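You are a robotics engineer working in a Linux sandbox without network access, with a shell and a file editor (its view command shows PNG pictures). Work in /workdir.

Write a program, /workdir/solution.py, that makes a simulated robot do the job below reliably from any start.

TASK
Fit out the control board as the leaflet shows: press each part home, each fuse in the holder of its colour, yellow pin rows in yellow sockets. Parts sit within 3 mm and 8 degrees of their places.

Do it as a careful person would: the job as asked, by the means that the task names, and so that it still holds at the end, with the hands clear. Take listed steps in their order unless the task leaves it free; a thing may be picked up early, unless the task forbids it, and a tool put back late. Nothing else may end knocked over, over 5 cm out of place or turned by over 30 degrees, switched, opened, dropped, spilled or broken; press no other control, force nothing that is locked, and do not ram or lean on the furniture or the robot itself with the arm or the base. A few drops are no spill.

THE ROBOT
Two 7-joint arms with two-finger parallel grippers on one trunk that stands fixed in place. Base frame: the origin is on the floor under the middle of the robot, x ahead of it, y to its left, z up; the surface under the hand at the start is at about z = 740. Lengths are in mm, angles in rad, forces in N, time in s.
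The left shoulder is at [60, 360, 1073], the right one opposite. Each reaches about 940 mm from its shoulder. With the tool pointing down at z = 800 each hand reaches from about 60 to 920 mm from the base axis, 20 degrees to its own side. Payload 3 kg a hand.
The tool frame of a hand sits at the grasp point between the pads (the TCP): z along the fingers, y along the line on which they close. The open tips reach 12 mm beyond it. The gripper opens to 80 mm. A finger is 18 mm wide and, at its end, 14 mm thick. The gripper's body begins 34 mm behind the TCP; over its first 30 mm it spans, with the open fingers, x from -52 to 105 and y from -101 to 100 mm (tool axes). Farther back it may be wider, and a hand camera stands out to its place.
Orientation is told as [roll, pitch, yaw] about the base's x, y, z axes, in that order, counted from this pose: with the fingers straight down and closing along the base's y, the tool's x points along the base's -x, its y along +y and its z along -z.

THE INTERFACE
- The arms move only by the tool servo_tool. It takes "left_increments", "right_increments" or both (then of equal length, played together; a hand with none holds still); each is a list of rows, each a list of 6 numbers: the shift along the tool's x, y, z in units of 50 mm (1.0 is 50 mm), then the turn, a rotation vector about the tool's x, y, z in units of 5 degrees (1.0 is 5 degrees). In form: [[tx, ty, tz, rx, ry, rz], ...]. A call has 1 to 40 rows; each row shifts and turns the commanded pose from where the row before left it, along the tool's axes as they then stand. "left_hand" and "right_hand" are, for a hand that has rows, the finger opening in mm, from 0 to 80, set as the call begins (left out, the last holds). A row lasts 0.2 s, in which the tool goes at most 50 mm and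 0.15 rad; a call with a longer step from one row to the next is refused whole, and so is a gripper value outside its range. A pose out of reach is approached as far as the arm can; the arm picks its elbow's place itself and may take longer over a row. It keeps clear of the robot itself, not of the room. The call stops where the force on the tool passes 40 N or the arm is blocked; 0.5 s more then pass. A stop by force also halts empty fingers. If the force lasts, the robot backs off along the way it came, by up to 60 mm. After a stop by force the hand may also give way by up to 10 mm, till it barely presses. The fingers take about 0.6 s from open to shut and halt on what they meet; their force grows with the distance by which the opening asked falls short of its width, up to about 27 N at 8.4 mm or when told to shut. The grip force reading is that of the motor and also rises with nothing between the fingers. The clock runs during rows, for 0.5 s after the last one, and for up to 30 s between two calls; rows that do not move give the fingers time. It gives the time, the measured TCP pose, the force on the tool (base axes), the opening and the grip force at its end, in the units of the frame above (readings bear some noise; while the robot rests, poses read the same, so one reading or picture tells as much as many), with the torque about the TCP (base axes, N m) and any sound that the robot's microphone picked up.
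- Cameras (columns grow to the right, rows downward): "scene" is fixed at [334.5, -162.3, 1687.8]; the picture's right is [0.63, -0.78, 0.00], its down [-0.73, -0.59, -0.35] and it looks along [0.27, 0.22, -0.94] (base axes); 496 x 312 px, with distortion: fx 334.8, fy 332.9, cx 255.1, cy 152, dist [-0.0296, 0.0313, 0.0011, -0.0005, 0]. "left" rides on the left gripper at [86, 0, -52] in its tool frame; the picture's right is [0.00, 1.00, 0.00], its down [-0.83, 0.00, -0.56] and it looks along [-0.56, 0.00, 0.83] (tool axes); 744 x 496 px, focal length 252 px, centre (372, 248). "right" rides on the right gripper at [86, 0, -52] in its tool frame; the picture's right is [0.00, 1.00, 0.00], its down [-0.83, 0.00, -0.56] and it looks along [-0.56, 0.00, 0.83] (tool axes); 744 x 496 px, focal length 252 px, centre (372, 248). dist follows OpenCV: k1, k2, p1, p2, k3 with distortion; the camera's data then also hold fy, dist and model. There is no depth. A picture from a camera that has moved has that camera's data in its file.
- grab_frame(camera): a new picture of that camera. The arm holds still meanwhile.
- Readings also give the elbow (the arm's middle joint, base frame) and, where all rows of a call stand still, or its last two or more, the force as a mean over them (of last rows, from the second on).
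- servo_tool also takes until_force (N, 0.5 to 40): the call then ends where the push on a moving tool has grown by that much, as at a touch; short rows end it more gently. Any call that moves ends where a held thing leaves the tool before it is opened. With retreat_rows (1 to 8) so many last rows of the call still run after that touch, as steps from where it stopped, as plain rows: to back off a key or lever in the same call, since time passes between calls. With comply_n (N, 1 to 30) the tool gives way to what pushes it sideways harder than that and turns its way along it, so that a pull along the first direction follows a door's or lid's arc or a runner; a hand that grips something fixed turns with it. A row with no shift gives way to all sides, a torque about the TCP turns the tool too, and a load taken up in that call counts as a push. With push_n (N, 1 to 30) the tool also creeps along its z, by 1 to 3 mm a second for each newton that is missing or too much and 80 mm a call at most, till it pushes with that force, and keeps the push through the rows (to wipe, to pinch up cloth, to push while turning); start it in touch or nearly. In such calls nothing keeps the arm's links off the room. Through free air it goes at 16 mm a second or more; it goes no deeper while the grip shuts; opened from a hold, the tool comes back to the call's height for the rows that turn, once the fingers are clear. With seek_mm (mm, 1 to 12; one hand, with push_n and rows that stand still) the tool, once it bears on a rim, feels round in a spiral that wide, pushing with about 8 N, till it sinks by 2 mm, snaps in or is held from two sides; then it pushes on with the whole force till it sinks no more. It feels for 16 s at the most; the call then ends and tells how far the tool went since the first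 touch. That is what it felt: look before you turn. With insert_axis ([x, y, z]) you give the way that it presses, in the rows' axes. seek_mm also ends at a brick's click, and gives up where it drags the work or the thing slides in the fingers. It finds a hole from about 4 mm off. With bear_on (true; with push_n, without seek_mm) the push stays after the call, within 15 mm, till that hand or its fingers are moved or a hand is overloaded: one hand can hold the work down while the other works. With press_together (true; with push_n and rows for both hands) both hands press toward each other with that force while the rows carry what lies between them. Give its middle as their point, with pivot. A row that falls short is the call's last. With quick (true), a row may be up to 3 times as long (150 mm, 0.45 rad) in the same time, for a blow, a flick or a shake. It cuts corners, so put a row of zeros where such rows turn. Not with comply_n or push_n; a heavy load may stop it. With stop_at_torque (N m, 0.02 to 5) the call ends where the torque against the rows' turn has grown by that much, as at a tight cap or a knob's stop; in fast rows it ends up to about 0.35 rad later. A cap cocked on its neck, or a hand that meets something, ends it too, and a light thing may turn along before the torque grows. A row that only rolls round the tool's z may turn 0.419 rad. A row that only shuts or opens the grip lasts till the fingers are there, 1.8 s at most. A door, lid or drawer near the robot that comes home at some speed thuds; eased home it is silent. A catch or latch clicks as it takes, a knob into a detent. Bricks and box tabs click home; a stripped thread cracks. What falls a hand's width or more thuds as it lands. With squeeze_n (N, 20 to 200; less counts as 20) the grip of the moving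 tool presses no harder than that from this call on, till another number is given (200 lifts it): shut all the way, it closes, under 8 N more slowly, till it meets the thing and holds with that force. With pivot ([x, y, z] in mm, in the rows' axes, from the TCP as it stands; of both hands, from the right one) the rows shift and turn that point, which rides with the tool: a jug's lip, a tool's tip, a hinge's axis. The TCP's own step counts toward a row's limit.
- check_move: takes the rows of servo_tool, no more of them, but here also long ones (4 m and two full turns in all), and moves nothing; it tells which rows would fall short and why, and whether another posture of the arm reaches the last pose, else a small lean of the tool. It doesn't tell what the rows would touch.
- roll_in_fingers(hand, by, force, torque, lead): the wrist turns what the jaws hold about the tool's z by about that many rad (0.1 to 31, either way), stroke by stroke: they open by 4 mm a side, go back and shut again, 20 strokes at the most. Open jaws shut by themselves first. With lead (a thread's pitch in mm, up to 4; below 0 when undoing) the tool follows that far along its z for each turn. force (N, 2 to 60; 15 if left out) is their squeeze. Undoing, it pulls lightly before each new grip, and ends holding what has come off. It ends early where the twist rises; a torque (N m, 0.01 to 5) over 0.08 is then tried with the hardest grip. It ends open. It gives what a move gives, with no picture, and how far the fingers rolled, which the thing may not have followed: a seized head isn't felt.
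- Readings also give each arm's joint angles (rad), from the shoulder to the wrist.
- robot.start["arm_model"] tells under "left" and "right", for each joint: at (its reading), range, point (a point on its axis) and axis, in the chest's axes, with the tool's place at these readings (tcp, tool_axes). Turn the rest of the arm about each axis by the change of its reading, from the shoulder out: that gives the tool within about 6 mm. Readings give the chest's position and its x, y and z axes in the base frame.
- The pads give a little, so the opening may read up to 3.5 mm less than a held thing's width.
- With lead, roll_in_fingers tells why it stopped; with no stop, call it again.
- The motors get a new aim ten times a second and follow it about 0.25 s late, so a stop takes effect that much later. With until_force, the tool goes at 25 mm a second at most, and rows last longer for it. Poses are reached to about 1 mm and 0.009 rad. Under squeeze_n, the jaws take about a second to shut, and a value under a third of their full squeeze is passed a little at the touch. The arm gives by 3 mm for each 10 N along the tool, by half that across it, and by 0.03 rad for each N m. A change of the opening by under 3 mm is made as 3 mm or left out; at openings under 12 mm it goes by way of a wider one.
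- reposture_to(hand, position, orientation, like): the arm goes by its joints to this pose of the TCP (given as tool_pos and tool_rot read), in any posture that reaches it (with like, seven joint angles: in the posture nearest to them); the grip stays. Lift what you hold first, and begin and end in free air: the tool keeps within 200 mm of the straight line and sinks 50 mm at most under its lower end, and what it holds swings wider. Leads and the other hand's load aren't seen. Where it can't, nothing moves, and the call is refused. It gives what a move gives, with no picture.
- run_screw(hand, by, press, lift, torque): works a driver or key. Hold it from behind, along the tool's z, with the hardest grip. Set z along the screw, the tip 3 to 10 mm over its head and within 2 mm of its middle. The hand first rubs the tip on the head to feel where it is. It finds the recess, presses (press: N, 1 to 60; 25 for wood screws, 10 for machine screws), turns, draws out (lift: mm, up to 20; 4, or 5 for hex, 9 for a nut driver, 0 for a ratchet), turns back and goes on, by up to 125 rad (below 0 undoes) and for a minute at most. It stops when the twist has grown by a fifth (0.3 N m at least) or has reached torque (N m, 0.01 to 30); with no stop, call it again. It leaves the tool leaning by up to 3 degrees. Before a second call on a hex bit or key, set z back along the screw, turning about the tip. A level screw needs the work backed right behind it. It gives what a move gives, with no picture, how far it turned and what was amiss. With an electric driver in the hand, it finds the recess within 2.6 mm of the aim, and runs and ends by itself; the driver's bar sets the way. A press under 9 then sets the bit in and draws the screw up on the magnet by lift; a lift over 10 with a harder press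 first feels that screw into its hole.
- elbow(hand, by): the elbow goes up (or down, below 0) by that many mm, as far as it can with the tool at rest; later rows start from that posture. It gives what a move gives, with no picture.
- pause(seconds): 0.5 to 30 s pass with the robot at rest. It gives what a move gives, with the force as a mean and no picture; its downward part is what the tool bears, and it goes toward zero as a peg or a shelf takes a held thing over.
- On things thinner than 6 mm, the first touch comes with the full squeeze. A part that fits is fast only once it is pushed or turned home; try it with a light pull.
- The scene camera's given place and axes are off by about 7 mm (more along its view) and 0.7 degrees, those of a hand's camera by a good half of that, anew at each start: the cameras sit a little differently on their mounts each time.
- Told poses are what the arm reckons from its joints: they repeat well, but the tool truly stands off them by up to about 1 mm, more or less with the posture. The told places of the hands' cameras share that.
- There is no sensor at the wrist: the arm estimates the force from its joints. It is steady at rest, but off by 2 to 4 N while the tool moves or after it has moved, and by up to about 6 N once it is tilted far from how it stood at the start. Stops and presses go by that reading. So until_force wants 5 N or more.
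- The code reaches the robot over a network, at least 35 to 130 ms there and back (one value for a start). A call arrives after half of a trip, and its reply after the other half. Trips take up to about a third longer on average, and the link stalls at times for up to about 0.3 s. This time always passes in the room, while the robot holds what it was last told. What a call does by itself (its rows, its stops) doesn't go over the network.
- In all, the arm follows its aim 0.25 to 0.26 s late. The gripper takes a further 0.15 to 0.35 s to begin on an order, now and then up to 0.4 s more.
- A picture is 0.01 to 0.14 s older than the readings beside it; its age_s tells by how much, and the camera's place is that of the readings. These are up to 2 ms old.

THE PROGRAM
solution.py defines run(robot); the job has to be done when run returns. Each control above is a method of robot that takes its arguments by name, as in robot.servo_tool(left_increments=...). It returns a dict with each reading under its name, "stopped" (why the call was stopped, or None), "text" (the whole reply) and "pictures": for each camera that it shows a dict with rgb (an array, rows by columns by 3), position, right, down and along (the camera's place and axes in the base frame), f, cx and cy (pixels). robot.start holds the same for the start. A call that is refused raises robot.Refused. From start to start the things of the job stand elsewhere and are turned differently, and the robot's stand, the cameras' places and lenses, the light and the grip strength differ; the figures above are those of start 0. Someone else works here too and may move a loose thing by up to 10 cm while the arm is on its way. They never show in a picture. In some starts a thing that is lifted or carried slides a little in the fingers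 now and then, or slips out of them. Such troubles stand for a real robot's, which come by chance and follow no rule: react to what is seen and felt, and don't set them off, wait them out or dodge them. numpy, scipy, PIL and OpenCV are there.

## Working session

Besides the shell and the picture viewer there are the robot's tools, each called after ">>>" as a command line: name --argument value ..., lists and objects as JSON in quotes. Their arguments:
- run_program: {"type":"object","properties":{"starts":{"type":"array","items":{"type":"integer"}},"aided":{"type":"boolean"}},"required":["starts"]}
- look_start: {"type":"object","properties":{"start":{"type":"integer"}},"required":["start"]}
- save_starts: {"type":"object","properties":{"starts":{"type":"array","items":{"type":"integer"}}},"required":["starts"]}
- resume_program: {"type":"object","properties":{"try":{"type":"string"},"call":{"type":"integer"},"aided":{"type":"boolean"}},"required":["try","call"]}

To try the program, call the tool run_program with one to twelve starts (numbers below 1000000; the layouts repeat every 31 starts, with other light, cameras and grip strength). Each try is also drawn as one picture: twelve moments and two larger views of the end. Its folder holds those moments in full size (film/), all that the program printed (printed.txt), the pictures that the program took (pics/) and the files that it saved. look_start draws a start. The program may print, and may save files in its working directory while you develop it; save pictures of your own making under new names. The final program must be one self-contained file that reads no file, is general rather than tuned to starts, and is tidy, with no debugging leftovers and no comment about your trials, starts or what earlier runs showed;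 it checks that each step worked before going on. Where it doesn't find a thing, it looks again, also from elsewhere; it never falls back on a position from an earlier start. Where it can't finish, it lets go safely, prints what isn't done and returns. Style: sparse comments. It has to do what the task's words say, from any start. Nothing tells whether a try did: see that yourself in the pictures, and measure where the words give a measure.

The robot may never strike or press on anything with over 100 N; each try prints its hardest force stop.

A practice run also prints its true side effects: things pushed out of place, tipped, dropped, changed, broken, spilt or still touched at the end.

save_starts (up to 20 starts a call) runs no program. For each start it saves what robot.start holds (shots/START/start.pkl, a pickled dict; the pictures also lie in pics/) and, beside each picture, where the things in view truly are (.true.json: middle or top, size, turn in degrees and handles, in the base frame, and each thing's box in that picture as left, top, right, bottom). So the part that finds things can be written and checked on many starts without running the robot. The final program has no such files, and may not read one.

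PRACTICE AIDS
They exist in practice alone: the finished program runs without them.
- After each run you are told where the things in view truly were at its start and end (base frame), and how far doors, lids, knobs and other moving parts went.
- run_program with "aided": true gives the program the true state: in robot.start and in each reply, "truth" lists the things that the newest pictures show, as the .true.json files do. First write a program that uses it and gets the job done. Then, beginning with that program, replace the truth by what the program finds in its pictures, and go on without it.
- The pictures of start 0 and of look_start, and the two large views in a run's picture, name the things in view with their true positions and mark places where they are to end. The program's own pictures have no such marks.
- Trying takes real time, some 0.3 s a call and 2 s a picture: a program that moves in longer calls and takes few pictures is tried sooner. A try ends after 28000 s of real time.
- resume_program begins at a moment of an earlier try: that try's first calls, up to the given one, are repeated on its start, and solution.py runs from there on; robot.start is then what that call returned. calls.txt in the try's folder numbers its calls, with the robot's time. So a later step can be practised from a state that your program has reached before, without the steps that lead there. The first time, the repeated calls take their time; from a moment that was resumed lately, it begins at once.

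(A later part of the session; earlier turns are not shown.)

```bash
cd /workdir && cat src/00* src/10* src/15* src/20*
```

```text
"""Fits out the control board: finds each part, turns it upright between the hands and presses it home."""
from functools import cached_property
from itertools import product

import cv2
import numpy as np
from numpy.lib.stride_tricks import sliding_window_view
from scipy.ndimage import maximum_filter
from scipy.optimize import least_squares
from scipy.sparse.csgraph import shortest_path
from scipy.spatial import ConvexHull
from scipy.spatial.transform import Rotation

HANDS = ("left", "right")
inv = np.linalg.inv
norm = np.linalg.norm


class Trouble(Exception):
    """A step did not work."""


class NoWay(Trouble):
    """A move is not possible, and was not made."""


class Lost(Trouble):
    """A part is not where it was thought to be."""

    def __init__(self, kind, at, fell=False):
        super().__init__(f"the {kind.name} {'slipped out' if fell else 'is not to be had'} at {at.round()}")
        self.kind, self.at, self.fell = kind, at, fell


# ---------------------------------------------------------------- geometry

def frame(rot=None, at=(0, 0, 0)):
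    pose = np.eye(4)
    if rot is not None:
        pose[:3, :3] = rot
    pose[:3, 3] = at
    return pose


def shift(x=0.0, y=0.0, z=0.0):
    return frame(at=(x, y, z))


def turn(x=0.0, y=0.0, z=0.0):
    """A turn by a rotation vector given in degrees."""
    return exp(np.r_[np.radians([x, y, z]), 0, 0, 0])


def exp(step):
    return frame(cv2.Rodrigues(np.array(step[:3], float))[0], step[3:6])


def log(pose):
    return np.r_[Rotation.from_matrix(pose[:3, :3]).as_rotvec(), pose[:3, 3]]


def apart(a, b):
    """Distance in mm and angle in degrees between two poses."""
    d = log(inv(a) @ b)
    return norm(d[3:]), np.degrees(norm(d[:3]))


def apply(pose, points):
    return np.asarray(points, float) @ pose[:3, :3].T + pose[:3, 3]


def placed(pose, at):
    return frame(pose[:3, :3], at)


def between(a, b, share):
    d = log(inv(a) @ b) * share
    return a @ exp(d)


def unit(v):
    return np.asarray(v, float) / norm(v)


def align(a, b):
    """The least turn that takes direction a to direction b."""
    return frame(Rotation.align_vectors([b], [a])[0].as_matrix())


def level(pose):
    return placed(align(pose[:3, 2], (0, 0, 1)) @ pose, pose[:3, 3])


def stiffness(degrees, mm):
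    """Information matrix of a pose known to so many degrees and mm about and along its axes."""
    return np.diag(np.r_[np.radians(np.broadcast_to(degrees, 3)), np.broadcast_to(mm, 3)] ** -2.0)


def carry(pose):
    """Maps a small step of frame A, in its own axes, to that of the frame at A @ pose."""
    rot, at = pose[:3, :3], pose[:3, 3]
    out = np.zeros((6, 6))
    out[:3, :3] = out[3:, 3:] = rot.T
    out[3:, :3] = -rot.T @ np.cross(np.eye(3), at)
    return out


DOWN = turn(y=180)


# ---------------------------------------------------------------- shapes

PAINT = {
    "white": (205, 205, 205), "black": (32, 32, 34), "grey": (120, 120, 123), "steel": (150, 148, 145),
    "gold": (165, 120, 45), "yellow": (205, 170, 35), "blue": (25, 55, 150), "navy": (15, 35, 105),
    "red": (190, 45, 42), "wine": (150, 40, 42), "purple": (70, 35, 115), "green": (75, 175, 100),
    "mint": (110, 210, 140), "slate": (65, 65, 70), "copper": (150, 100, 80), "ivory": (185, 185, 187),
    "finger": (150, 150, 147), "pad": (28, 27, 26), "screen": (14, 15, 22), "wood": (175, 140, 90),
    "board": (35, 115, 60),
    "yellow slot": (130, 105, 15), "black slot": (14, 14, 15), "red slot": (120, 25, 22),
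    "blue slot": (15, 30, 95), "ivory slot": (85, 85, 87), "mint slot": (35, 110, 60),
}
PAINTS = list(PAINT)


def block(x, y, wide, deep, z0, z1, paint):
    return [(x + i * wide / 2, y + j * deep / 2) for i, j in ((-1, -1), (1, -1), (1, 1), (-1, 1))], z0, z1, paint


def wedge(y0, y1, front, back, z0, z1, paint):
    return [(-front / 2, y0), (front / 2, y0), (back / 2, y1), (-back / 2, y1)], z0, z1, paint


def disc(x, y, radius, z0, z1, paint):
    a = np.arange(8) * np.pi / 4 + np.pi / 8
    return np.c_[x + radius * np.cos(a), y + radius * np.sin(a)], z0, z1, paint


def merged(prisms):
    """The same prisms, with rows of pins or fins as one block."""
    rows = {}
    for outline, z0, z1, paint in prisms:
        xs = np.array(outline)[:, 0]
        rows.setdefault((xs.min(), xs.max(), z0, z1, paint), []).append(outline)
    spans = {key: np.concatenate(row)[:, 1] for key, row in rows.items()}
    return [(row[0], *key[2:]) if len(row) == 1 else
            block(np.mean(key[:2]), (spans[key].min() + spans[key].max()) / 2, key[1] - key[0], np.ptp(spans[key]), *key[2:])
            for key, row in rows.items()]


class Shape:
    """A thing built of upright prisms (outline, bottom, top, paint); a flat prism is a mark on a top."""

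    def __init__(self, prisms):
        verts, self.faces, normals, owner, paints, low, high = [], [], [], [], [], [], []
        for k, (outline, z0, z1, paint) in enumerate(prisms):
            outline, n, base = np.array(outline, float), len(outline), len(verts)
            verts += [(*p, z) for z in (z0, z1) for p in outline]
            sides = [(base + n + np.arange(n), (0, 0, 1))]
            if z1 > z0:
                sides.append((base + np.arange(n), (0, 0, -1)))
                for i in range(n):
                    j = (i + 1) % n
                    dx, dy = outline[j] - outline[i]
                    sides.append((base + np.array([i, j, n + j, n + i]), unit((dy, -dx, 0))))
            for face, normal in sides:
                self.faces.append(face)
                normals.append(normal)
                owner.append(k)
                paints.append(PAINTS.index(paint))
            low.append((*outline.min(0), z0))
            high.append((*outline.max(0), z1))
        self.verts, self.normals, self.owner = np.array(verts), np.array(normals, float), np.array(owner)
        self.low, self.high = np.array(low), np.array(high)
        self.offsets = (self.normals * self.verts[[f[0] for f in self.faces]]).sum(1)
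        axis = abs(self.normals).argmax(1)
        self.tints = np.array(paints) * 6 + axis * 2 + (self.normals[np.arange(len(axis)), axis] > 0)
        self.centre = (self.verts.min(0) + self.verts.max(0)) / 2
        self.radius = norm(self.verts - self.centre, axis=1).max()
        self.below = self.high[:, None] <= self.low[None] + 1e-6
        self.orders = {}

    def order(self, eye):
        """The faces that look toward the eye, the hindmost first."""
        under, over = eye < self.high, eye > self.low
        key = under.tobytes() + over.tobytes()
        if key not in self.orders:
            above = self.below.transpose(1, 0, 2)
            hides = ((~self.below | under[:, None]) & (~above | over[:, None])).all(2)
            meshed = ~(self.below | above).any(2)
            hides = np.where(meshed, np.tri(len(hides), k=-1, dtype=bool), hides)
            np.fill_diagonal(hides, False)
            rank = np.zeros(len(hides), int)
            for _ in rank:
                new = (hides * (rank + 1)).max(1)
                if (new == rank).all():
                    break
                rank = new
            self.orders[key] = np.argsort(rank[self.owner], kind="stable")
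        faces = self.orders[key]
        return faces[(self.normals @ eye > self.offsets + 1e-3)[faces]]


# ---------------------------------------------------------------- the things of the job
# A part's origin lies in the plane on which it seats, with its pins below; a socket's lies in its top.

def headers(half, count, pin=0.55, long=5.78):
    prisms, (low, high) = [], CARD
    for x, paint in ((-half, "yellow"), (half, "black")):
        prisms += [block(x, 0, 2.26, count * 2.54, 0, low, paint), block(x, 0, 2.06, count * 2.54, high, high + 0.5, paint)]
        prisms += [block(x, (k - (count - 1) / 2) * 2.54, pin, pin, -long, 0, "gold") for k in range(count)]
    return prisms


def driver(root=6.73, wide=8.8, deep=13.86, fin=0.98):
    return headers(6.35, 8) + [block(0, 0, 15.33, 20.29, *CARD, "white"), block(0, 0, wide, deep, CARD[1], root, "navy")] + [
        block(0, k * (deep - fin), wide, fin, root, 15.5, "navy") for k in np.linspace(-1, 1, 6) / 2]


def radio():
    return headers(8.89, 8) + [
        block(0, 0, 20.3, 25.41, *CARD, "purple"), block(0, -2.97, 13.14, 15.95, CARD[1], 7.1, "steel"),
        block(0, 9.35, 13.45, 5.04, CARD[1], CARD[1], "copper")]


def display(top=8.49):
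    return headers(16.51, 4) + [
        block(0, 0, 36.36, 25.51, *CARD, "wine"), block(0, 0, 28.02, 22.13, CARD[1], top, "white"),
        block(0, 0, 24.68, 17.67, top, top, "screen")]


def fuse(paint, lip=9.71):
    return [block(side * 4.59, 0, 4.95, 0.55, -6.78, 0, "steel") for side in (-1, 1)] + [
        block(0, 0, 18.47, 3.85, 0, lip, paint), block(0, 0, 18.92, 4.6, lip, 12.38, paint)]


def relay(wide=5.99, thick=0.55, long=8.77, x=5.45, top=23.14):
    return [block(-x, 0, wide, thick, -long, 0, "gold"), block(x, 0, thick, wide, -long, 0, "gold"),
            block(0, 0, 22.6, 14.94, 0, top, "grey"), block(-8.04, 0, 4.78, 11.91, top, top, "white")]


def plug(top=13.45, deep=11.5):
    return [wedge(-3.15, 3.13, 14.17, 9.46, -7.52, 0, "green"), block(0, 0, 14.78, deep, 0, top, "green")] + [
        prism for side in (-1, 1) for prism in (disc(side * 3.51, 0, 2.04, top, top + 0.55, "steel"),
                                                block(side * 3.8, -deep / 2 - 1 / 20, 4.08, 1 / 10, 2.94, 7.96, "slate"))]


def strips(half, count):
    return [prism for x, paint in ((-half, "yellow"), (half, "black")) for prism in (
        block(x, 0, 3.9, count * 2.54 + 1.11, -STRIP, 0, paint), block(x, 0, 1.61, count * 2.54 - 0.69, 0, 0, paint + " slot"))]


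def holder(paint):
    return [block(0, 0, 18.94, 8.24, -HOLDER, 0, paint)] + [
        block(side * 4.61, 0, 6.51, 1.86, 0, 0, paint + " slot") for side in (-1, 1)]


def relay_socket(x=5.51, long=14.13, wide=8.9, slot=7.44, slit=1.93):
    return [block(-x / 1 + (2 * x - wide / 2 - long / 2) / 2, 0, 2 * x - wide / 2 + long / 2, wide, -BASE, 0, "ivory"),
            block(x, 0, wide, long, -BASE, 0, "ivory"),
            block(-x, 0, slot, slit, 0, 0, "ivory slot"), block(x, 0, slit, slot, 0, 0, "ivory slot")]


def plug_socket(outer=5.26, inner=3.45):
    return [wedge(-outer, outer, 19.8, 12.97, -SHROUD, 0, "mint"), wedge(-inner, inner, 14.46, 9.74, 0, 0, "mint slot")]


def finger(pad=9.36, root=-5.03, tip=10.34, knee=-22.23, outer=26.09, inner=17.95, half=8.31, wide=8.04):
    """Its x is the tool's y from the pad's face, its y the tool's z."""
    return [([(0, root), (pad, root), (pad, tip), (0, tip)], -half, half, "pad"),
            ([(pad, root), (14.81, root), (14.41, tip), (pad, tip)], -half, half, "finger"),
            ([(inner, knee), (outer, knee), (16.15, root), (7.95, root)], -wide, wide, "finger"),
            ([(inner, -34), (outer, -34), (outer, knee), (inner, knee)], -wide, wide, "finger"),
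            ([(12, -34), (inner, -34), (inner, knee), (13, knee)], -wide, wide, "finger")]


CARD = 2.45, 4.17
STRIP, HOLDER, BASE, SHROUD = 7.65, 9.1, 9.85, 7.84
FINGER = Shape(finger())
PARTS = {"driver": driver(), "radio": radio(), "red fuse": fuse("red"), "blue fuse": fuse("blue"), "relay": relay(),
         "display": display(), "plug": plug()}

# The seats in the leaflet's order, on the board whose origin is the middle of its top face.
SEATS = [("driver", strips(6.35, 8), (-60 + 29 * k, 32, STRIP)) for k in range(4)] + [
    ("radio", strips(8.89, 8), (59.94, 29.97, STRIP)),
    ("red fuse", holder("red"), (-21.17, -2.65, HOLDER)), ("blue fuse", holder("blue"), (11.84, -2.75, HOLDER)),
    ("relay", relay_socket(), (-57.7, -2.56, BASE)), ("display", strips(16.51, 4), (53.91, -21.74, STRIP))] + [
    ("plug", plug_socket(), (-62.16 + 29 * k, -37.56, SHROUD)) for k in range(3)]
MARKS = [(Shape(prisms), shift(*at)) for _, prisms, at in SEATS]
MARKS += [(Shape([block(0, 0, 11.74, 11.09, 0, 0.46, "slate")]), shift(19.74, -43.87))]
MARKS += [(Shape([disc(0, 0, 2.61, 0, 1.06, "white")]), shift(x * 75.89, y * 50.89)) for x in (-1, 1) for y in (-1, 1)]

KIT_TOP, TABLE_TOP = -12.2, -26.2
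NESTS = [([block(0, 0, 8.66, 18.08, 0, 10.51, "slate")], (x, y)) for x in (-234.92, -183.13) for y in (8.1, 65.91)]
NESTS += [([block(0, 0, 13.4, 23.2, 0, 10.5, "slate")], (-127.6, 66.2)),
          ([block(0, 0, 28.5, 23.2, 0, 10.5, "slate")], (-134.7, -2.6))]
NESTS += [([block(0, 0, 21.13, 7.44, 0, 7.94, "slate")], (x, 60.53)) for x in (140.1, 194.72)]
NESTS += [([block(0, side * 5.74, 23.27, 2.18, 0, 10.35, "slate") for side in (-1, 1)]
           + [block(side * 10.72, 0, 2.32, 9, 0, 9.66, "slate") for side in (-1, 1)], (164.72, 3.63))]
NESTS += [([wedge(-6.3, 7.53, 22.47, 15.13, 0, 8.16, "slate")], (x, -59.3)) for x in (130.19, 179.63, 229.52)]
NESTS = [(Shape(prisms), shift(*at, KIT_TOP + 0.4)) for prisms, at in NESTS]
TRAY = Shape([block(0, 0, 176, 126, KIT_TOP, -2, "black"), block(0, 0, 160, 110, -2, -0.1, "board")] + [
    block(x * 88, y * 61, 16, 22, KIT_TOP, y / 100, "slate") for x in (-1, 1) for y in (-1, 1)])


def fingers(width):
    """The two fingers as things in the tool's frame."""
    return [(FINGER, turn(z=yaw) @ shift(y=width / 2) @ frame(np.eye(3)[:, [1, 2, 0]])) for yaw in (0, 180)]


# ---------------------------------------------------------------- fitting shapes to pictures

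GREY, WOOD = unit((1, 1, 1)), unit((196, 160, 108))
WARM = unit(WOOD - GREY * (WOOD @ GREY))


def paint_priors():
    colours = np.array(list(PAINT.values()), float)
    springs = []
    for colour in colours:
        along = unit(colour)
        pale = np.ones(3) - along * along.sum()
        spring = 0.04 * np.eye(3) + 1.2 * (np.eye(3) - np.outer(along, along))
        if norm(pale) > 0.2:
            spring -= 0.85 * np.outer(unit(pale), unit(pale))
        else:
            spring -= 0.8 * np.outer(WARM, WARM)
        springs.append(spring)
    return colours, np.array(springs)


COLOURS, SPRINGS = paint_priors()
GLOSS = np.array([1 if paint in ("grey", "steel", "screen", "wood", "board") else 0.6 for paint in PAINTS], np.float32)


def blurred(image, sigma):
    return cv2.GaussianBlur(image, (0, 0), sigma, borderType=cv2.BORDER_REPLICATE)


def chroma(image):
    red, green, blue = np.moveaxis(image / (image.sum(-1, keepdims=True) + 40), -1, 0)
    return np.dstack([red - green, (red + green) / 2 - blue]).astype(np.float32)


def strangeness(image, wooden=0.5):
    """How far each pixel's colour is from that of the grey table (wooden 0), the kit board (1) or either."""
    light, warmth = image @ GREY, image @ WARM
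    limit = light * (WOOD @ WARM) / (WOOD @ GREY)
    excess = warmth - np.clip(warmth, np.where(wooden > 0.99, 0.5, -0.25) * limit, np.where(wooden < 0.01, 0.5, 1.9) * limit)
    off = np.maximum(abs(image @ np.cross(GREY, WARM)) - 0.03 * light, 0)
    return np.hypot(excess, off).astype(np.float32)


def lattice(pose, xs, ys):
    x, y = np.meshgrid(xs, ys)
    return apply(pose, np.stack([x, y, 0 * x], -1))
< truncated lines 357-360 >
...the pose of its camera; things that stand in it are listed as (shape, pose)."""

    def __init__(self, image, pose, focal, centre, blur=1.0, things=()):
        self.image, self.pose, self.focal, self.centre = image, pose, focal, np.array(centre, float)
        self.blur, self.things = blur, list(things)

    def project(self, points):
        p = apply(inv(self.pose), points)
        return p[..., :2] / np.maximum(p[..., 2:], 1.0) * self.focal + self.centre

    def sees(self, point, border=15):
        u, v = self.project(point)
        return border < u < self.image.shape[1] - border and border < v < BODY_ROW - border

    def sample(self, points, image=None):
        """What the picture, or a map of the same size, shows at a grid of points; NaN where it shows nothing."""
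        uv = self.project(points).astype(np.float32) - 0.5
        image = (self.image if image is None else image)[:BODY_ROW]
        return cv2.remap(image, uv[..., 0], uv[..., 1], cv2.INTER_LINEAR, borderValue=(np.nan,) * 3)

    def covered(self, things, border):
        mask = np.zeros(self.image.shape[:2], np.uint8)
        for shape, pose in things:
            points = apply(pose, shape.verts)
            if apply(inv(self.pose), points)[:, 2].min() > 5:
                for k in np.unique(shape.owner):
                    corners = np.concatenate([shape.faces[f] for f in np.flatnonzero(shape.owner == k)])
                    cv2.fillConvexPoly(mask, cv2.convexHull(self.project(points[corners]).astype(np.int32)), 1)
        return cv2.dilate(mask, np.ones((2 * border + 1,) * 2)) > 0

    def ground(self, plane):
        """For each pixel, where its ray meets the x-y plane of a frame."""
        camera = inv(plane) @ self.pose
        rows, cols = np.indices(self.image.shape[:2], np.float32)
        rays = np.dstack([(np.dstack([cols, rows]) + 0.5 - self.centre) / self.focal, np.ones_like(rows)]) @ camera[:3, :3].T
        return camera[:2, 3] - rays[..., :2] * camera[2, 3] / np.minimum(rays[..., 2:], -1e-3)


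BODY_ROW = 440  # below this row a hand camera sees its own gripper
ECHO = 16  # neighbouring pixels err alike, so about this many count as one


class Patch:
    """A window of a view, in which a shape is drawn and compared with what the camera saw."""

    def __init__(self, view, shape, points, border=8, step=1, fine=3, things=None, plain=0.0, strict=0.05, lead=None):
        uv = view.project(points)
        low = np.maximum(np.floor(uv.min(0)) - border, 0).astype(int)
        high = np.minimum(np.ceil(uv.max(0)) + border, (view.image.shape[1], BODY_ROW)).astype(int)
        self.w, self.h = w, h = np.maximum(high - low, 0) // step
        self.empty = min(w, h) < 6
        if self.empty:
            return
        self.view, self.shape, self.step, self.fine, self.strict = view, shape, step, fine, strict
        crop = view.image[low[1]:low[1] + h * step, low[0]:low[0] + w * step]
        self.image = blurred(cv2.resize(crop, (w, h), interpolation=cv2.INTER_AREA), 0.6)
        self.blur = np.hypot(view.blur / step, 0.6)
        self.focal = view.focal * fine / step
        self.centre = (view.centre - low) * fine / step - 0.5
        self.cell = (np.arange(h * fine)[:, None] // fine * w + np.arange(w * fine) // fine).astype(np.int32)
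        self.to_camera, self.lead = inv(view.pose), np.eye(4) if lead is None else lead
        self.scale = 9 + 0.09 * float(np.median(self.image.mean(2)))
        self.backdrop = np.zeros(self.cell.shape, np.int32)
        self.depth = np.zeros(self.cell.shape, np.float32)
        tints = [-1]
        for k, (thing, pose) in enumerate(view.things if things is None else things):
            middle = apply(self.to_camera @ pose, thing.centre)
            slant = np.hypot(1, middle[:2] / max(middle[2], 1))
            span = thing.radius * slant * view.focal / max(middle[2] - thing.radius, 1)
            if (abs(view.project(apply(pose, thing.centre)) - (low + high) / 2) > (high - low) / 2 + span).any():
                continue
            labels, planes = self.draw(thing, self.to_camera @ pose)
            rows, cols = np.nonzero(labels)
            face = labels[rows, cols].astype(int) - 1
            near = self.nearness(planes[face], rows, cols)
            keep = near > self.depth[rows, cols]
            rows, cols = rows[keep], cols[keep]
            self.depth[rows, cols] = near[keep]
            self.backdrop[rows, cols] = face[keep] + len(tints)
            tints += list(thing.tints + 6 * len(PAINTS) * (k + 1))
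        self.first = len(tints)
        self.hidden = bool(self.depth.any())
        kinds, self.group = np.unique(np.r_[tints, shape.tints], return_inverse=True)
        self.paint = kinds // 6 % len(PAINTS)
        self.gloss = GLOSS[self.paint] if step < 3 else np.maximum(GLOSS[self.paint] * 2 - 1.2, 0)
        self.floor = (self.paint == PAINTS.index("wood")) | (kinds < 0)
        self.gloss[self.floor] = 1
        wood = (self.floor & (kinds > 0))[self.group[self.backdrop]].astype(np.float32)
        wooden = cv2.blur(cv2.resize(wood, (w, h), interpolation=cv2.INTER_AREA), (1 + 6 // step | 1,) * 2)
        self.strange = plain * np.minimum(strangeness(self.image, wooden), 3 * self.scale) ** 2

    def draw(self, shape, pose):
        rot, at = pose[:3, :3], pose[:3, 3]
        p = shape.verts @ rot.T + at
        uv = p[:, :2] / np.maximum(p[:, 2:], 5.0) * self.focal + self.centre
        uv = np.round(uv * 16).astype(np.int32)
        labels = np.zeros(self.cell.shape, np.uint16)
        if p[:, 2].min() > 5:
            for k in shape.order(-at @ rot):
                cv2.fillConvexPoly(labels, uv[shape.faces[k]], int(k) + 1, cv2.LINE_8, 4)
        normals = shape.normals @ rot.T
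        reach = shape.offsets + normals @ at
        return labels, normals / np.where(abs(reach) < 1e-3, 1e-3, reach)[:, None]

    def nearness(self, planes, rows, cols):
        x, y = (cols - self.centre[0]) / self.focal, (rows - self.centre[1]) / self.focal
        return planes[:, 0] * x + planes[:, 1] * y + planes[:, 2]

    def colours(self, cover, groups, wanted, weight):
        """Colours of the face groups: those that explain the picture best while keeping near their paint."""
        n = len(groups)
        springs = SPRINGS[self.paint[groups]] * (self.strict * cover.sum(0) * ~self.floor[groups] + 1)[:, None, None]
        paints = COLOURS[self.paint[groups]]
        pull = np.einsum("kij,kj->ki", springs, paints)
        weighted = cover.T * weight
        system = np.zeros((3 * n + 1, 3 * n + 1))
        system[:-1, :-1] = np.kron(weighted @ cover, np.eye(3))
        index = np.arange(3 * n).reshape(n, 3)
        system[index[:, :, None], index[:, None, :]] += springs
        system[:-1, -1] = system[-1, :-1] = -pull.ravel()
        system[-1, -1] = (pull * paints).sum() + 1e-3
        answer = np.linalg.solve(system, np.r_[(weighted @ wanted).ravel(), 0])
        colours = answer[:-1].reshape(n, 3)
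        off = colours - answer[-1] * paints
        return colours.astype(np.float32), np.einsum("ki,kij,kj->", off, springs, off)

    def colour_misfit(self, pose, weight):
        """The misfit, with more weight on hues that are not those of the paints."""
        cost = self.compare(pose, False)[0]
        cover, paints, ground = self.painted
        return cost + weight * ((chroma((cover @ paints + ground).reshape(self.image.shape)) - chroma(self.image)) ** 2).sum()

    def gain(self, pose):
        """The share of the misfit that the shape at this pose takes away."""
        return 1 - self.compare(pose, False)[0] / self.compare(None, False)[0]

    def compare(self, pose, slope=True):
        """The misfit at this pose and, with slope, its normal equations for a step in the shape's axes."""
        w, h, fine = self.w, self.h, self.fine
        seen = shift(z=-1000) if pose is None else self.to_camera @ pose @ self.lead
        labels, planes = self.draw(self.shape, seen)
        if self.hidden:
            rows, cols = np.nonzero((labels > 0) & (self.depth > 0))
            behind = self.nearness(planes[labels[rows, cols] - 1], rows, cols) < self.depth[rows, cols]
            labels[rows[behind], cols[behind]] = 0
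        tags = self.group[np.where(labels > 0, labels + (self.first - 1), self.backdrop)]
        groups = np.flatnonzero(np.bincount(np.r_[0, tags.ravel()]))
        self.area = np.count_nonzero(labels) / fine ** 2
        slope = slope and self.area >= 3
        index = np.zeros(len(self.paint), np.int32)
        index[groups] = np.arange(len(groups))
        tags, n = index[tags], len(groups)
        cover = np.bincount((self.cell * n + tags).ravel(), minlength=w * h * n).astype(np.float32)
        cover = blurred(cover.reshape(h, w, n) / fine ** 2, self.blur).reshape(h, w, n)
        bare = cover[..., :1]
        clear = np.clip(cv2.erode(bare, np.ones((3, 3))) * 10 - 9, 0, 1)
        sure = (clear / (1 + self.strange / 40) + 1e-7).astype(np.float32)[..., None]
        stack = np.concatenate([self.image * sure, sure], 2)
        wide = cv2.resize(blurred(cv2.resize(stack, None, fx=0.25, fy=0.25, interpolation=cv2.INTER_AREA), 2), (w, h))
        stack = blurred(stack, 2.0) + 0.02 * wide
        ground = (stack[..., :3] / stack[..., 3:]).reshape(-1, 3)
        uncovered = cover.reshape(-1, n) @ self.floor[groups]
        cover, bare = cover.reshape(-1, n)[:, 1:], bare.reshape(-1, 1)
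        wanted = self.image.reshape(-1, 3) - bare * ground
        weight = np.ones(w * h, np.float32)
        inside = np.clip(cover.max(1, initial=0, keepdims=True) * 10 - 9, 0, 1)
        gloss = cover @ self.gloss[groups[1:], None] / (blurred(inside.reshape(h, w), 2).reshape(-1, 1) + 0.1)
        for _ in range(2):
            colours, strain = self.colours(cover, groups[1:], wanted, weight)
            drawn = cover @ colours
            miss, tint = wanted - drawn, drawn - drawn.mean(1, keepdims=True)
            shade = gloss * blurred((miss * inside).reshape(h, w, 3), 2).reshape(-1, 3)
            tint *= (shade * tint).sum(1, keepdims=True) / ((tint * tint).sum(1, keepdims=True) + 150)
            miss -= 0.8 * (shade.mean(1, keepdims=True) + tint) + 0.2 * shade
            size = (miss * miss).sum(1) / (3 * self.scale ** 2)
            weight = 1 / np.sqrt(1 + size)
        self.miss, paints = miss, COLOURS[self.paint[groups[1:]]]
        paints = np.where(self.floor[groups[1:], None], colours, paints * abs(colours.sum(1) / paints.sum(1))[:, None])
        self.painted = cover, paints, bare * ground
        cost = (2 / weight - 2).sum() + (strain + uncovered @ self.strange.ravel()) / (3 * self.scale ** 2)
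        if not slope:
            return cost, np.zeros((6, 6)), np.zeros(6)

        # Each step between two drawn samples is a bit of edge that moves with the nearer surface.
        palette = np.r_[np.zeros((1, 3), np.float32), colours]
        span = 1 / np.maximum(apply(seen, self.shape.centre)[2] + np.array([1, -1]) * self.shape.radius, 5)
        cells, values = [], []
        for axis, (dr, dc) in enumerate(((0, 1), (1, 0))):
            rows, cols = np.nonzero(tags[dr:, dc:] != tags[:h * fine - dr, :w * fine - dc])
            near, moves, shades = [], [], []
            for r, c in ((rows, cols), (rows + dr, cols + dc)):
                face = labels[r, c].astype(int)
                own = np.clip(self.nearness(planes[face - 1], r, c), *span)
                near.append(np.where(face > 0, own, self.depth[r, c]))
                moves.append(face > 0)
                shades.append(np.where(tags[r, c, None] > 0, palette[tags[r, c]], ground[self.cell[r, c]]))
            keep = np.where(near[0] > near[1], moves[0], moves[1])
            rows, cols, close = rows[keep], cols[keep], np.maximum(*near)[keep, None]
            ray = np.c_[(cols - self.centre[0]) / self.focal, (rows - self.centre[1]) / self.focal, np.ones(len(rows))]
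            push = (np.eye(3)[axis] - ray[:, axis, None] * np.eye(3)[2]) * close * self.focal @ seen[:3, :3]
            lever = (ray / close - seen[:3, 3]) @ seen[:3, :3]
            flow = np.c_[np.cross(lever, push), push]
            values.append(((shades[0] - shades[1])[keep, :, None] * flow[:, None]).reshape(-1, 18))
            cells.append(self.cell[rows, cols])
        spots = (np.concatenate(cells)[:, None] * 18 + np.arange(18)).ravel()
        change = np.bincount(spots, np.concatenate(values).ravel(), w * h * 18).astype(np.float32)
        change = blurred(change.reshape(h, w, 18) / fine ** 2, self.blur).reshape(-1, 6)
        weighted = change.T * (np.repeat(weight, 3) / (3 * self.scale ** 2))
        link = carry(self.lead)
        return cost, link.T @ (weighted @ change) @ link, link.T @ (weighted @ miss.ravel())


def fit(patches, pose, prior, slack=0.0, rounds=12):
    """Moves a pose till the patches match. prior is (pose, information); each view may be off by slack mm.

    Returns the pose, its misfit and the information that the pictures gave on it."""
    patches = [p for p in patches if not p.empty]
    centre, spring = prior[0], prior[1] * ECHO
    views = list(dict.fromkeys(p.view for p in patches))
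    n = 6 + 3 * len(views)
    give = ECHO * max(slack, 1e-3) ** -2
    offsets, best, gain = np.zeros((len(views), 3)), None, 1.0
    for _ in range(rounds + 1):
        system, pull = np.diag(np.r_[np.zeros(6), np.full(n - 6, give)]), np.r_[np.zeros(6), -give * offsets.ravel()]
        away = log(inv(pose) @ centre)
        cost = away @ spring @ away + give * (offsets ** 2).sum()
        for patch in patches:
            k = views.index(patch.view)
            misfit, square, slope = patch.compare(pose @ shift(*offsets[k]))
            link = np.eye(6, n)
            link[3:, 6 + 3 * k:9 + 3 * k] = np.eye(3)
            system += link.T @ square @ link
            pull += link.T @ slope
            cost += misfit
        if best is None or cost < best[1]:
            known = system[:6, :6] - system[:6, 6:] @ np.linalg.solve(system[6:, 6:], system[6:, :6])
            system[:6, :6] += spring
            pull[:6] += spring @ away
            step = np.linalg.solve(system + 0.002 * np.diag(np.diag(system)), pull)
            best, gain = (pose, cost, known, offsets), min(gain * 1.5, 2.0)
            if max(abs(step[:3]).max() * 15, abs(step[3:]).max()) < 0.01:
                break
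        else:
            gain /= 3
            if gain < 0.15:
                break
        pose = best[0] @ exp(gain * step[:6])
        offsets = best[3] + gain * step[6:].reshape(-1, 3)
    return best[:3]


def sharpness(patches, pose):
    """By what share the misfit grows, at the least, when the shape is drawn 1.5 mm aside in every view."""
    here = sum(patch.compare(pose, False)[0] for patch in patches)
    aside = [sum(patch.compare(shift(*patch.view.pose[:3, axis] * way) @ pose, False)[0] for patch in patches)
             for axis in (0, 1) for way in (1.5, -1.5)]
    return min(aside) / max(here, 1) - 1
```

```bash
cd /workdir && cat src/30* src/40* src/45* src/50*
```

```text
# ---------------------------------------------------------------- keeping clear

class Boxes:
    """Boxes with rounded edges; poses may have a leading axis for many placements of the same set."""

    def __init__(self, poses, sizes):
        self.poses, self.sizes = np.asarray(poses, float), np.asarray(sizes, float)

    @staticmethod
    def spanning(*spans):
        """Each span is x0, x1, y0, y1, z0, z1 and perhaps a radius that is added all round."""
        spans = np.array([(*span, 0)[:7] for span in spans], float)
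        low, high = spans[:, 0:6:2], spans[:, 1:6:2]
        return Boxes([shift(*middle) for middle in (low + high) / 2], np.c_[abs(high - low) / 2, spans[:, 6]])

    @staticmethod
    def around(shape):
        """The solids of a shape; rows of pins and fins count as one."""
        rows = {}
        for low, high in zip(shape.low, shape.high):
            if high[2] > low[2]:
                rows.setdefault((low[0], high[0], low[2], high[2]), []).extend((low[1], high[1]))
        return Boxes.spanning(*((x0, x1, min(ys), max(ys), z0, z1) for (x0, x1, z0, z1), ys in rows.items()))

    @staticmethod
    def joined(sets):
        lead = np.broadcast_shapes(*(s.poses.shape[:-3] for s in sets))
        poses = [np.broadcast_to(s.poses, lead + s.poses.shape[-3:]) for s in sets]
        sizes = [np.broadcast_to(s.sizes, lead + s.sizes.shape[-2:]) for s in sets]
        return Boxes(np.concatenate(poses, -3), np.concatenate(sizes, -2))

    def __add__(self, other):
        return Boxes.joined([self, other])

    def __getitem__(self, index):
        return Boxes(self.poses[index], self.sizes[index] if self.sizes.ndim > 2 else self.sizes)

    def at(self, pose):
        return Boxes(np.asarray(pose)[..., None, :, :] @ self.poses, self.sizes)

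    def grown(self, margin):
        return Boxes(self.poses, self.sizes + (0, 0, 0, margin))

    def gap(self, other, cap=30.0):
        """For each placement, no more than the true distance between the two sets, and at most cap."""
        both = self + other
        k = self.poses.shape[-3]
        poses, sizes = both.poses.reshape(-1, *both.poses.shape[-3:]), both.sizes.reshape(-1, *both.sizes.shape[-2:])
        reach = norm(sizes[..., :3], axis=-1) + sizes[..., 3]
        middles = poses[..., :3, 3].astype(np.float32)
        spread = norm(middles[:, :k, None] - middles[:, None, k:], axis=-1)
        n, i, j = np.nonzero(spread - reach[:, :k, None] - reach[:, None, k:] < cap)
        a, b, ha, hb = poses[n, i], poses[n, j + k], sizes[n, i], sizes[n, j + k]
        line = b[:, :3, 3] - a[:, :3, 3]
        t, s = np.einsum("nij,ni->nj", a[:, :3, :3], line), np.einsum("nij,ni->nj", b[:, :3, :3], line)
        rough = np.maximum(norm(np.maximum(abs(t) - ha[:, :3], 0), axis=1) - norm(hb[:, :3], axis=1),
                           norm(np.maximum(abs(s) - hb[:, :3], 0), axis=1) - norm(ha[:, :3], axis=1))
        rims = ha[:, 3] + hb[:, 3]
        near = rough - rims < cap
        n, a, b, ha, hb, t, s, rough, rims = (v[near] for v in (n, a, b, ha[:, :3], hb[:, :3], t, s, rough, rims))
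        rot = a[:, :3, :3].transpose(0, 2, 1) @ b[:, :3, :3]
        size, p, q = abs(rot), [1, 2, 0], [2, 0, 1]
        faces = np.c_[abs(t) - ha - (size * hb[:, None]).sum(2), abs(s) - hb - (size * ha[..., None]).sum(1)]
        edges = (abs(t[:, q, None] * rot[:, p] - t[:, p, None] * rot[:, q]) - ha[:, p, None] * size[:, q]
                 - ha[:, q, None] * size[:, p] - hb[:, None, p] * size[..., q] - hb[:, None, q] * size[..., p])
        length = np.sqrt(np.maximum(1 - rot * rot, 0))
        edges = np.where(length > 0.01, edges / np.maximum(length, 0.01), -1e9).reshape(-1, 9)
        out = np.full(len(poses), float(cap))
        np.minimum.at(out, n, np.c_[faces, edges, np.where(rough > 0, rough, -1e9)].max(1) - rims)
        return out.reshape(both.poses.shape[:-3])


PALM = Boxes.spanning((-16, 16, -97, 97, -110, -38, 4), (-52, -17, -17, 17, -83, -44), (17, 112, -16, 16, -90, -47),
                      (-4, 4, -4, 4, -245, -150, 47))


PAD_HALF, PAD_ROOT, PAD_TIP = 9.0, -5.0, 12.5
STANDOFF = 32.0


def finger_boxes(narrow, wide=None, swept=False):
    """The room that the fingers take at any opening from narrow to wide; swept adds the pads' way in."""
    inner = np.asarray(narrow, float)[..., None] / 2
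    outer = inner if wide is None else np.asarray(wide, float)[..., None] / 2
    half, y0, y1, z0, z1 = np.array([(PAD_HALF, 0, 14.5, -34 if swept else PAD_ROOT, PAD_TIP), (9.5, 7, 20.5, -13, -5),
                                     (10.5, 9, 26.5, -34, -13)] * 2).T
    y0, y1 = np.broadcast_arrays(y0 + inner, y1 + outer)
    poses, sizes = np.tile(np.eye(4), y0.shape + (1, 1)), np.zeros(y0.shape + (4,))
    poses[..., 1, 3], poses[..., 2, 3] = (y0 + y1) / 2 * np.repeat([1, -1], 3), (z0 + z1) / 2
    sizes[..., 0], sizes[..., 1], sizes[..., 2] = half, (y1 - y0) / 2, (z1 - z0) / 2
    return Boxes(poses, sizes)


# ---------------------------------------------------------------- arms

class Chain:
    """The joints of one arm; every method works on many postures at once."""

    def __init__(self, model, chest):
        self.rest = np.array(model["at"])
        self.low, self.high = np.array(model["range"]).T
        self.points = apply(chest, model["point"])
        self.axes = np.array(model["axis"]) @ chest[:3, :3].T
        self.axes /= norm(self.axes, axis=1)[:, None]
        self.tool = chest @ frame(Rotation.from_matrix(np.transpose(model["tool_axes"])).as_matrix(), model["tcp"])
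        self.cross = np.cross(np.eye(3), self.axes[:, None])

    def forward(self, q):
        """Tool poses, and a point on each joint's axis with that axis."""
        angle = (np.atleast_2d(q) - self.rest)[..., None, None]
        moves = np.zeros(angle.shape[:2] + (4, 4))
        moves[..., :3, :3] = np.eye(3) + np.sin(angle) * self.cross + (1 - np.cos(angle)) * (self.cross @ self.cross)
        moves[..., :3, 3] = self.points - (moves[..., :3, :3] @ self.points[..., None])[..., 0]
        moves[..., 3, 3] = 1
        for k in range(1, 7):
            moves[:, k] = moves[:, k - 1] @ moves[:, k]
        rot = moves[..., :3, :3]
        points = (rot @ self.points[..., None])[..., 0] + moves[..., :3, 3]
        return moves[:, 6] @ self.tool, points, (rot @ self.axes[..., None])[..., 0]

    def solve(self, targets, seeds, rounds=30):
        """Postures near the seeds that reach the targets, and whether each does."""
        q, middle, half = np.array(seeds, float), (self.high + self.low) / 2, (self.high - self.low) / 2
        for k in range(rounds + 1):
            tool, points, axes = self.forward(q)
            spin = Rotation.from_matrix(targets[..., :3, :3] @ tool[:, :3, :3].transpose(0, 2, 1)).as_rotvec()
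            miss = np.c_[spin, (targets[..., :3, 3] - tool[:, :3, 3]) / 250]
            if k == rounds:
                return q, norm(miss, axis=1) < 0.003
            slopes = np.concatenate([axes, np.cross(axes, tool[:, None, :3, 3] - points) / 250], 2)
            ease = (0.1 * (seeds - q) - 0.25 * ((q - middle) / half) ** 7) * (k < rounds - 6)
            miss -= np.einsum("nji,nj->ni", slopes, ease)
            square = slopes.transpose(0, 2, 1) @ slopes + 0.002 * np.eye(6)
            step = ease + (slopes @ np.linalg.solve(square, miss[..., None]))[..., 0]
            step /= np.maximum(abs(step).max(1, keepdims=True) / 0.5, 1)
            q = np.clip(q + step, self.low + 0.08, self.high - 0.08)

    def links(self, q):
        """Balls that cover the arm from the shoulder to the wrist."""
        _, points, axes = self.forward(q)
        shoulder, elbow, wrist = points[:, 0], points[:, 3], points[:, 5]
        balls = [(shoulder + (elbow - shoulder) * s, 85) for s in (0, 0.5, 1)]
        balls += [(elbow + (wrist - elbow) * s, 78) for s in (0.25, 0.5, 0.75)]
        balls += [(wrist + axes[:, 5] * s, 62) for s in (-55, 0, 55)]
        poses = np.tile(np.eye(4), (len(points), len(balls), 1, 1))
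        poses[..., :3, 3] = np.stack([middle for middle, _ in balls], 1)
        return Boxes(poses, [(0, 0, 0, radius) for _, radius in balls])

    def strain(self, q):
        """How awkward postures are: near a joint's end, stretched out, or with the elbow low or turned in."""
        room = np.minimum(q - self.low, self.high - q)
        _, points, _ = self.forward(q)
        inward = (points[:, 0, 1] - points[:, 3, 1]) * np.sign(points[:, 0, 1])
        low = points[:, 0, 2] + 100 - points[:, 3, 2]
        return ((np.maximum(1 - room / 0.45, 0) ** 2).sum(1) * 4 + np.maximum(0.95 - q[:, 3], 0) * 8
                + np.maximum(inward - 120, 0) / 50 + np.maximum(low, 0) / 70)


TOUCH = 6.0
GIVE = 0.3  # mm for each N along the tool


def camera_pose(picture):
    axes = np.transpose([picture["right"], picture["down"], picture["along"]])
    return frame(Rotation.from_matrix(axes).as_matrix(), picture["position"])


class Hand:
    """One arm with its gripper and its camera."""

    def __init__(self, robot, name, readings):
        self.robot, self.name, self.readings = robot, name, readings
        chest = frame(np.transpose(readings["chest axes"]), readings["chest position"])
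        self.chain = Chain(readings["arm_model"][name], chest)
        self.side = side = 1 if name == "left" else -1
        arms = (-0.4, 0.8, 1, 1.8, 0, 1), (-0.4, 0.8, 1, 1.8, -1.5, 1.4), (0.3, 0.3, 0, 2.1, 0, 1), (
            0.6, 0.8, -1, 1.8, -1.5, 1.4)
        self.seeds = np.array([(*np.multiply(arm, (side, 1) * 3), roll) for arm in arms for roll in (-2.7, -0.8, 1.1)])
        self.aim, self.held, self.span, self.snapped = self.pose, None, 0, False
        self.mount = inv(self.pose) @ camera_pose(robot.start["pictures"][name])
        self.blur, self.gain, self.showings = 0.8, np.ones(3), []

    @property
    def pose(self):
        turned = Rotation.from_euler("xyz", self.readings[self.name + "_tool_rot"]).as_matrix()
        return frame(turned, self.readings[self.name + "_tool_pos"]) @ DOWN

    @property
    def joints(self):
        return np.array(self.readings[self.name + "_joint angles"])

    @property
    def width(self):
        return self.readings[self.name + "_gripper_width"]

    @property
    def force(self):
        return np.array(self.readings[self.name + "_contact_force"])

    @property
    def gripping(self):
        return self.width > 1.2 and self.readings[self.name + "_grasp_force"] > 1.5

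    def call(self, control, **arguments):
        try:
            reply = getattr(self.robot, control)(**arguments)
        except self.robot.Refused as refusal:
            raise NoWay(f"the {self.name} arm refused: {refusal}")
        self.readings.update(reply)
        self.snapped |= any("snap" in line for line in reply["text"].splitlines() if line.startswith("heard"))
        for hand in (self, self.other):
            if hand.held and not hand.gripping:
                part, hand.held, self.aim = hand.held, None, self.pose
                raise Lost(part.kind, apply(hand.pose, part.middle), fell=True)
        return reply["stopped"]

    def play(self, rows, opening=None, **options):
        if opening is not None:
            options[self.name + "_hand"] = float(opening)
        return self.call("servo_tool", **{self.name + "_increments": np.array(rows, float).tolist()}, **options)

    def slide(self, target, stride=35, **options):
        """Moves the tool straight to a pose; tells why it stopped short, if it did."""
        lag = log(inv(self.pose) @ self.aim) * 0.65
        start = self.pose @ exp(np.r_[np.clip(lag[:3], -0.008, 0.008), np.clip(lag[3:], -1, 1)])
        way = log(inv(start) @ target)
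        n = int(min(max(norm(way[3:]) / stride, norm(way[:3]) / 0.12) + 1, 40))
        rows = [np.r_[way[3:] @ exp(way * k / n)[:3, :3] / 50, np.degrees(way[:3]) / 5] / n for k in range(n)]
        stopped = self.play(rows, **options)
        done = (inv(start) @ self.pose)[:3, 3] @ way[3:] / max(way[3:] @ way[3:], 1e-6)
        self.aim = start @ exp(way * done) if stopped else target
        return stopped

    def touch(self, target, early, stride=35):
        """Moves gently to a pose or a touch; tells by how many mm it fell short. A stop earlier than that is tried again."""
        way = unit((target - self.pose)[:3, 3])
        for force in (TOUCH, TOUCH + 3):
            self.slide(target, stride, until_force=force)
            short = (target - self.pose)[:3, 3] @ way
            if short < early:
                break
        return short

    def push(self, force):
        """Presses down, leaning in so that the arm's give does not drag the work."""
        inward = unit((self.chain.points[0] - self.pose[:3, 3]) * (1, 1, 0))
        way = unit(0.2 * inward - (0, 0, 1)) @ self.pose[:3, :3]
        self.play([np.zeros(6)] * 6, push_n=min(force, 30), insert_axis=way.tolist(), comply_n=3)
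        if force > 30:
            self.play([np.r_[way * (force - 30) * GIVE / 100, 0, 0, 0]] * 2)
        self.aim = self.pose

    def move(self, target, **options):
        stopped = self.slide(target, **options)
        if stopped:
            raise Trouble(f"the {self.name} hand was stopped: {stopped}")

    def release(self, play):
        self.held = None
        self.grip(min(self.span + 2 * play, 80))

    def swing(self, target, posture):
        """Moves the tool to a pose by the joints."""
        roll, pitch, yaw = Rotation.from_matrix((target @ DOWN @ turn(y=1e-3))[:3, :3]).as_euler("xyz")
        stopped = self.call("reposture_to", hand=self.name, position=target[:3, 3].tolist(),
                            orientation=[roll, pitch, yaw], like=posture.tolist())
        self.aim = self.pose
        return stopped

    def grip(self, opening, gently=False):
        self.play([np.zeros(6)], opening, squeeze_n=20 if gently else 200)

    def body(self, tool, opening=None):
        boxes = PALM + finger_boxes(self.width if opening is None else opening)
        return (boxes + self.held.kind.boxes.at(self.held.pose) if self.held else boxes).at(tool)

    def look(self, picture=None, settled=False):
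        if picture is None:
            if not settled:
                self.call("pause", seconds=0.5)
            picture = self.robot.grab_frame(camera=self.name)["pictures"][self.name]
        tool = self.pose
        image = (picture["rgb"] * self.gain).astype(np.float32)
        view = View(image, tool @ self.mount, picture["f"], (picture["cx"], picture["cy"]), self.blur)
        view.tool, view.width = tool, self.width
        view.things = [(shape, tool @ lead) for shape, lead in fingers(self.width)]
        return view

    def facing(self, point, distance, yaw, lean):
        """The tool pose from which the camera looks at a point; lean 0 is straight down."""
        camera = turn(z=yaw) @ turn(y=-lean) @ frame(np.array([[0, 1, 0], [1, 0, 0], [0, 0, -1]]))
        return shift(*point) @ camera @ shift(z=-distance) @ inv(self.mount)


# ---------------------------------------------------------------- getting about

TABLE, TABLE_EDGE = 740.0, 280.0
SWING_ROOM = 14.0
LUMP = Boxes.spanning((-16, 16, -16, 16, -6, 20))


class Cell:
    """The two hands and all that they have to keep clear of."""

    def __init__(self, robot):
        readings = dict(robot.start)
        self.hands = left, right = [Hand(robot, name, readings) for name in HANDS]
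        left.other, right.other = right, left
        self.fixed = Boxes.spanning((200, 1400, -900, 900, 600, TABLE + 170), (790, 1400, -900, 900, 600, TABLE + 290))
        self.board, self.loose, self.unknown = None, [], []

    def scenery(self, without=None):
        return Boxes.joined([self.fixed] + [part.kind.boxes.at(part.pose) for part in self.loose if part is not without]
                            + [LUMP.at(shift(*at)) for at in self.unknown])

    def surroundings(self, hand, without=None):
        other = hand.other
        return self.scenery(without) + other.body(other.pose) + other.chain.links(other.joints)[0]

    @staticmethod
    def room(hand, q, obstacles):
        return (hand.body(hand.chain.forward(q)[0]) + hand.chain.links(q)).gap(obstacles)

    @staticmethod
    def postures(hand, targets, obstacles, near=None):
        """The best posture for each target, and its cost; that is infinite where there is none."""
        near = hand.joints if near is None else near
        seeds = np.r_[[near], hand.seeds]
        q, found = hand.chain.solve(np.repeat(targets, len(seeds), 0), np.tile(seeds, (len(targets), 1)))
        cost = np.where(found, hand.chain.strain(q) + 0.25 * abs(q - near).max(1) + 0.1 * norm(q - near, axis=1), np.inf)
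        if found.any():
            room = hand.chain.links(q[found]).gap(obstacles)
            cost[found] += np.where(room > 8, (30 - room) / 10, np.inf)
        best = cost.reshape(len(targets), -1).argmin(1) + np.arange(len(targets)) * len(seeds)
        return q[best], cost[best]

    def passable(self, hand, a, b, obstacles):
        share = np.linspace(0, 1, int(abs(b - a) @ (45, 45, 35, 35, 16, 16, 8)) + 3)[:, None]
        q = a + (b - a) * share
        path, room = hand.chain.forward(q)[0][:, :3, 3], self.room(hand, q, obstacles)
        stray = norm(path - path[0] - (path[-1] - path[0]) * share, axis=1).max()
        sag = min(path[0, 2], path[-1, 2]) - path[:, 2].min()
        tight = np.minimum(room[0] + 0.1 * norm(path - path[0], axis=1), room[-1] + 0.1 * norm(path - path[-1], axis=1))
        return stray < (90 if hand.held else 160) and sag < 40 and (room > np.minimum(tight - 1.5, SWING_ROOM)).all()

    def peril(self, at):
        """How bad it would be if a part slipped out at some points: it may bounce off the table or land on the board."""
        high = np.maximum(at[..., 2] - TABLE, 0)
        beside = (abs(apply(inv(self.board), at)[..., :2]) - (80, 55)).max(-1)
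        return (120 * np.exp(np.minimum(TABLE_EDGE - at[..., 0], 0) / (15 + 0.4 * high)) + high / 60
                + 8 * np.exp(-np.maximum(beside, 0) / (10 + 0.2 * high)))

    def waypoints(self, hand, goal, obstacles):
        shares = np.linspace(0, 1, 5 if hand.held else 4)[:, None]
        line = hand.joints + (goal - hand.joints) * shares
        tools = hand.chain.forward(line)[0]
        straight = tools[0, :3, 3] + (tools[-1, :3, 3] - tools[0, :3, 3]) * shares
        targets = [tools @ shift(z=-70)] + [shift(x, y * hand.side, z) @ tools for x, y, z in (
            (0, 0, 50), (-30, 0, 120), (-110, 0, 70), (0, 120, 40), (-100, 160, 140))]
        spots = [straight + (-20, 0, 60), (470, 230 * hand.side, TABLE + 240)]
        if hand.held:
            spots += [straight, straight + (0, 0, 30)]
            spots += [(self.board[0, 3] - 130, y * hand.side, TABLE + z) for y in (40, 170) for z in (90, 140)]
        targets += [[placed(tool, at) for tool, at in zip(tools, np.broadcast_to(spot, straight.shape))] for spot in spots]
        q, found = hand.chain.solve(np.concatenate(targets), np.tile(line, (len(targets), 1)))
        q = np.r_[q[found], line[1:-1]]
        return q[self.room(hand, q, obstacles) > SWING_ROOM]

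    def leg_costs(self, hand, nodes):
        costs = 0.8 + 1.3 * abs(nodes[:, None] - nodes).max(2)
        if hand.held:
            share = np.linspace(0.1, 0.9, 4)[:, None]
            q = nodes[:, None, None] * (1 - share) + nodes[:, None] * share
            at = hand.chain.forward(q.reshape(-1, 7))[0][:, :3, 3].reshape(*q.shape[:3], 3)
            costs = (costs + norm(np.diff(at, axis=2), axis=3).sum(2) / 100) * (1 + self.peril(at).mean(2))
        return costs

    @staticmethod
    def follow(hand, target, posture):
        """Goes along one leg, with a part in short and so gentle stages; tells whether the arm accepted it."""
        way = posture - hand.joints
        path = hand.chain.forward(posture - way * np.linspace(0, 1, 9)[:, None])[0][:, :3, 3]
        stages = int(norm(np.diff(path, axis=0), axis=1).sum() / 130) + 1 if hand.held else 1
        for left in range(stages)[::-1]:
            q = posture - way * left / stages
            pose = hand.chain.forward(q)[0][0] if left else target
            try:
                stopped = hand.swing(pose, q)
            except NoWay:
                if abs(q - hand.joints).max() > 0.5:
                    return False
                for step in hand.chain.forward(np.linspace(hand.joints, q, 4)[1:-1])[0]:
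                    hand.move(step)
                stopped = hand.slide(pose)
            if stopped:
                raise Trouble(f"the {hand.name} hand was stopped: {stopped}")
        return True

    def travel(self, hand, target, posture=None):
        """Takes a hand through free air to a pose."""
        obstacles = self.surroundings(hand)
        if posture is None:
            (posture,), (cost,) = self.postures(hand, target[None], obstacles)
            if cost == np.inf:
                raise NoWay(f"the {hand.name} hand cannot reach {target[:3, 3].round()}")
        if hand.body(target).gap(obstacles) < 1:
            raise NoWay(f"the {hand.name} hand has no room at {target[:3, 3].round()}")
        nodes = np.r_[[posture, hand.joints], self.waypoints(hand, posture, obstacles)]
        costs, sound, here = self.leg_costs(hand, nodes), set(), 1
        while here:
            before = shortest_path(costs, indices=0, return_predecessors=True)[1]
            if before[here] < 0:
                raise NoWay(f"the {hand.name} hand finds no way to {target[:3, 3].round()}")
            a, b = here, before[here]
            while a and ((a, b) in sound or self.passable(hand, nodes[a], nodes[b], obstacles)):
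                sound.add((a, b))
                a, b = b, before[b]
            if not a:
                a, b = here, before[here]
                if self.follow(hand, hand.chain.forward(nodes[b])[0][0] if b else target, nodes[b]):
                    here = b
                else:
                    nodes[here], sound = hand.joints, set()
            costs[a, b] = costs[b, a] = 0

    def choose(self, hand, targets, costs=0.0, room=SWING_ROOM):
        """Goes to the best of some poses that is free; tells which, or None."""
        targets, obstacles = np.array(targets), self.surroundings(hand)
        costs = np.where(hand.body(targets).gap(obstacles) > room, costs, np.inf)
        free = np.argsort(costs, kind="stable")[:min(np.isfinite(costs).sum(), 60)]
        if len(free):
            q, effort = self.postures(hand, targets[free], obstacles)
            total = effort + costs[free]
            for k in np.argsort(total)[:min(np.isfinite(total).sum(), 3)]:
                try:
                    self.travel(hand, targets[free[k]], q[k])
                    return free[k]
                except NoWay:
                    pass

    def above(self, hand, targets, costs):
        """The same, but stays as high above it as leaves the hand room."""
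        for height in (35, 50, 70):
            n = self.choose(hand, shift(z=height) @ targets, costs)
            if n is not None:
                return n

    def park(self, hand):
        spots = np.array([(420, 340, 230), (380, 440, 260), (330, 300, 330)]) * (1, hand.side, 1) + (0, 0, TABLE)
        if norm(spots - hand.pose[:3, 3], axis=1).min() > 30:
            for spot in spots:
                poses = [shift(*spot) @ turn(z=yaw) @ DOWN for yaw in range(-120, 121, 30)]
                if self.choose(hand, poses, abs(np.arange(-4, 5)) * 0.1) is not None:
                    return
            raise NoWay(f"the {hand.name} hand cannot get out of the way")

    def clear_away(self, hand, at):
        """Parks a hand if it might be in the way of work at a spot."""
        if (hand.pose[1, 3] - at[1]) * hand.side < 330 or hand.pose[2, 3] < TABLE + 100:
            self.park(hand)
```

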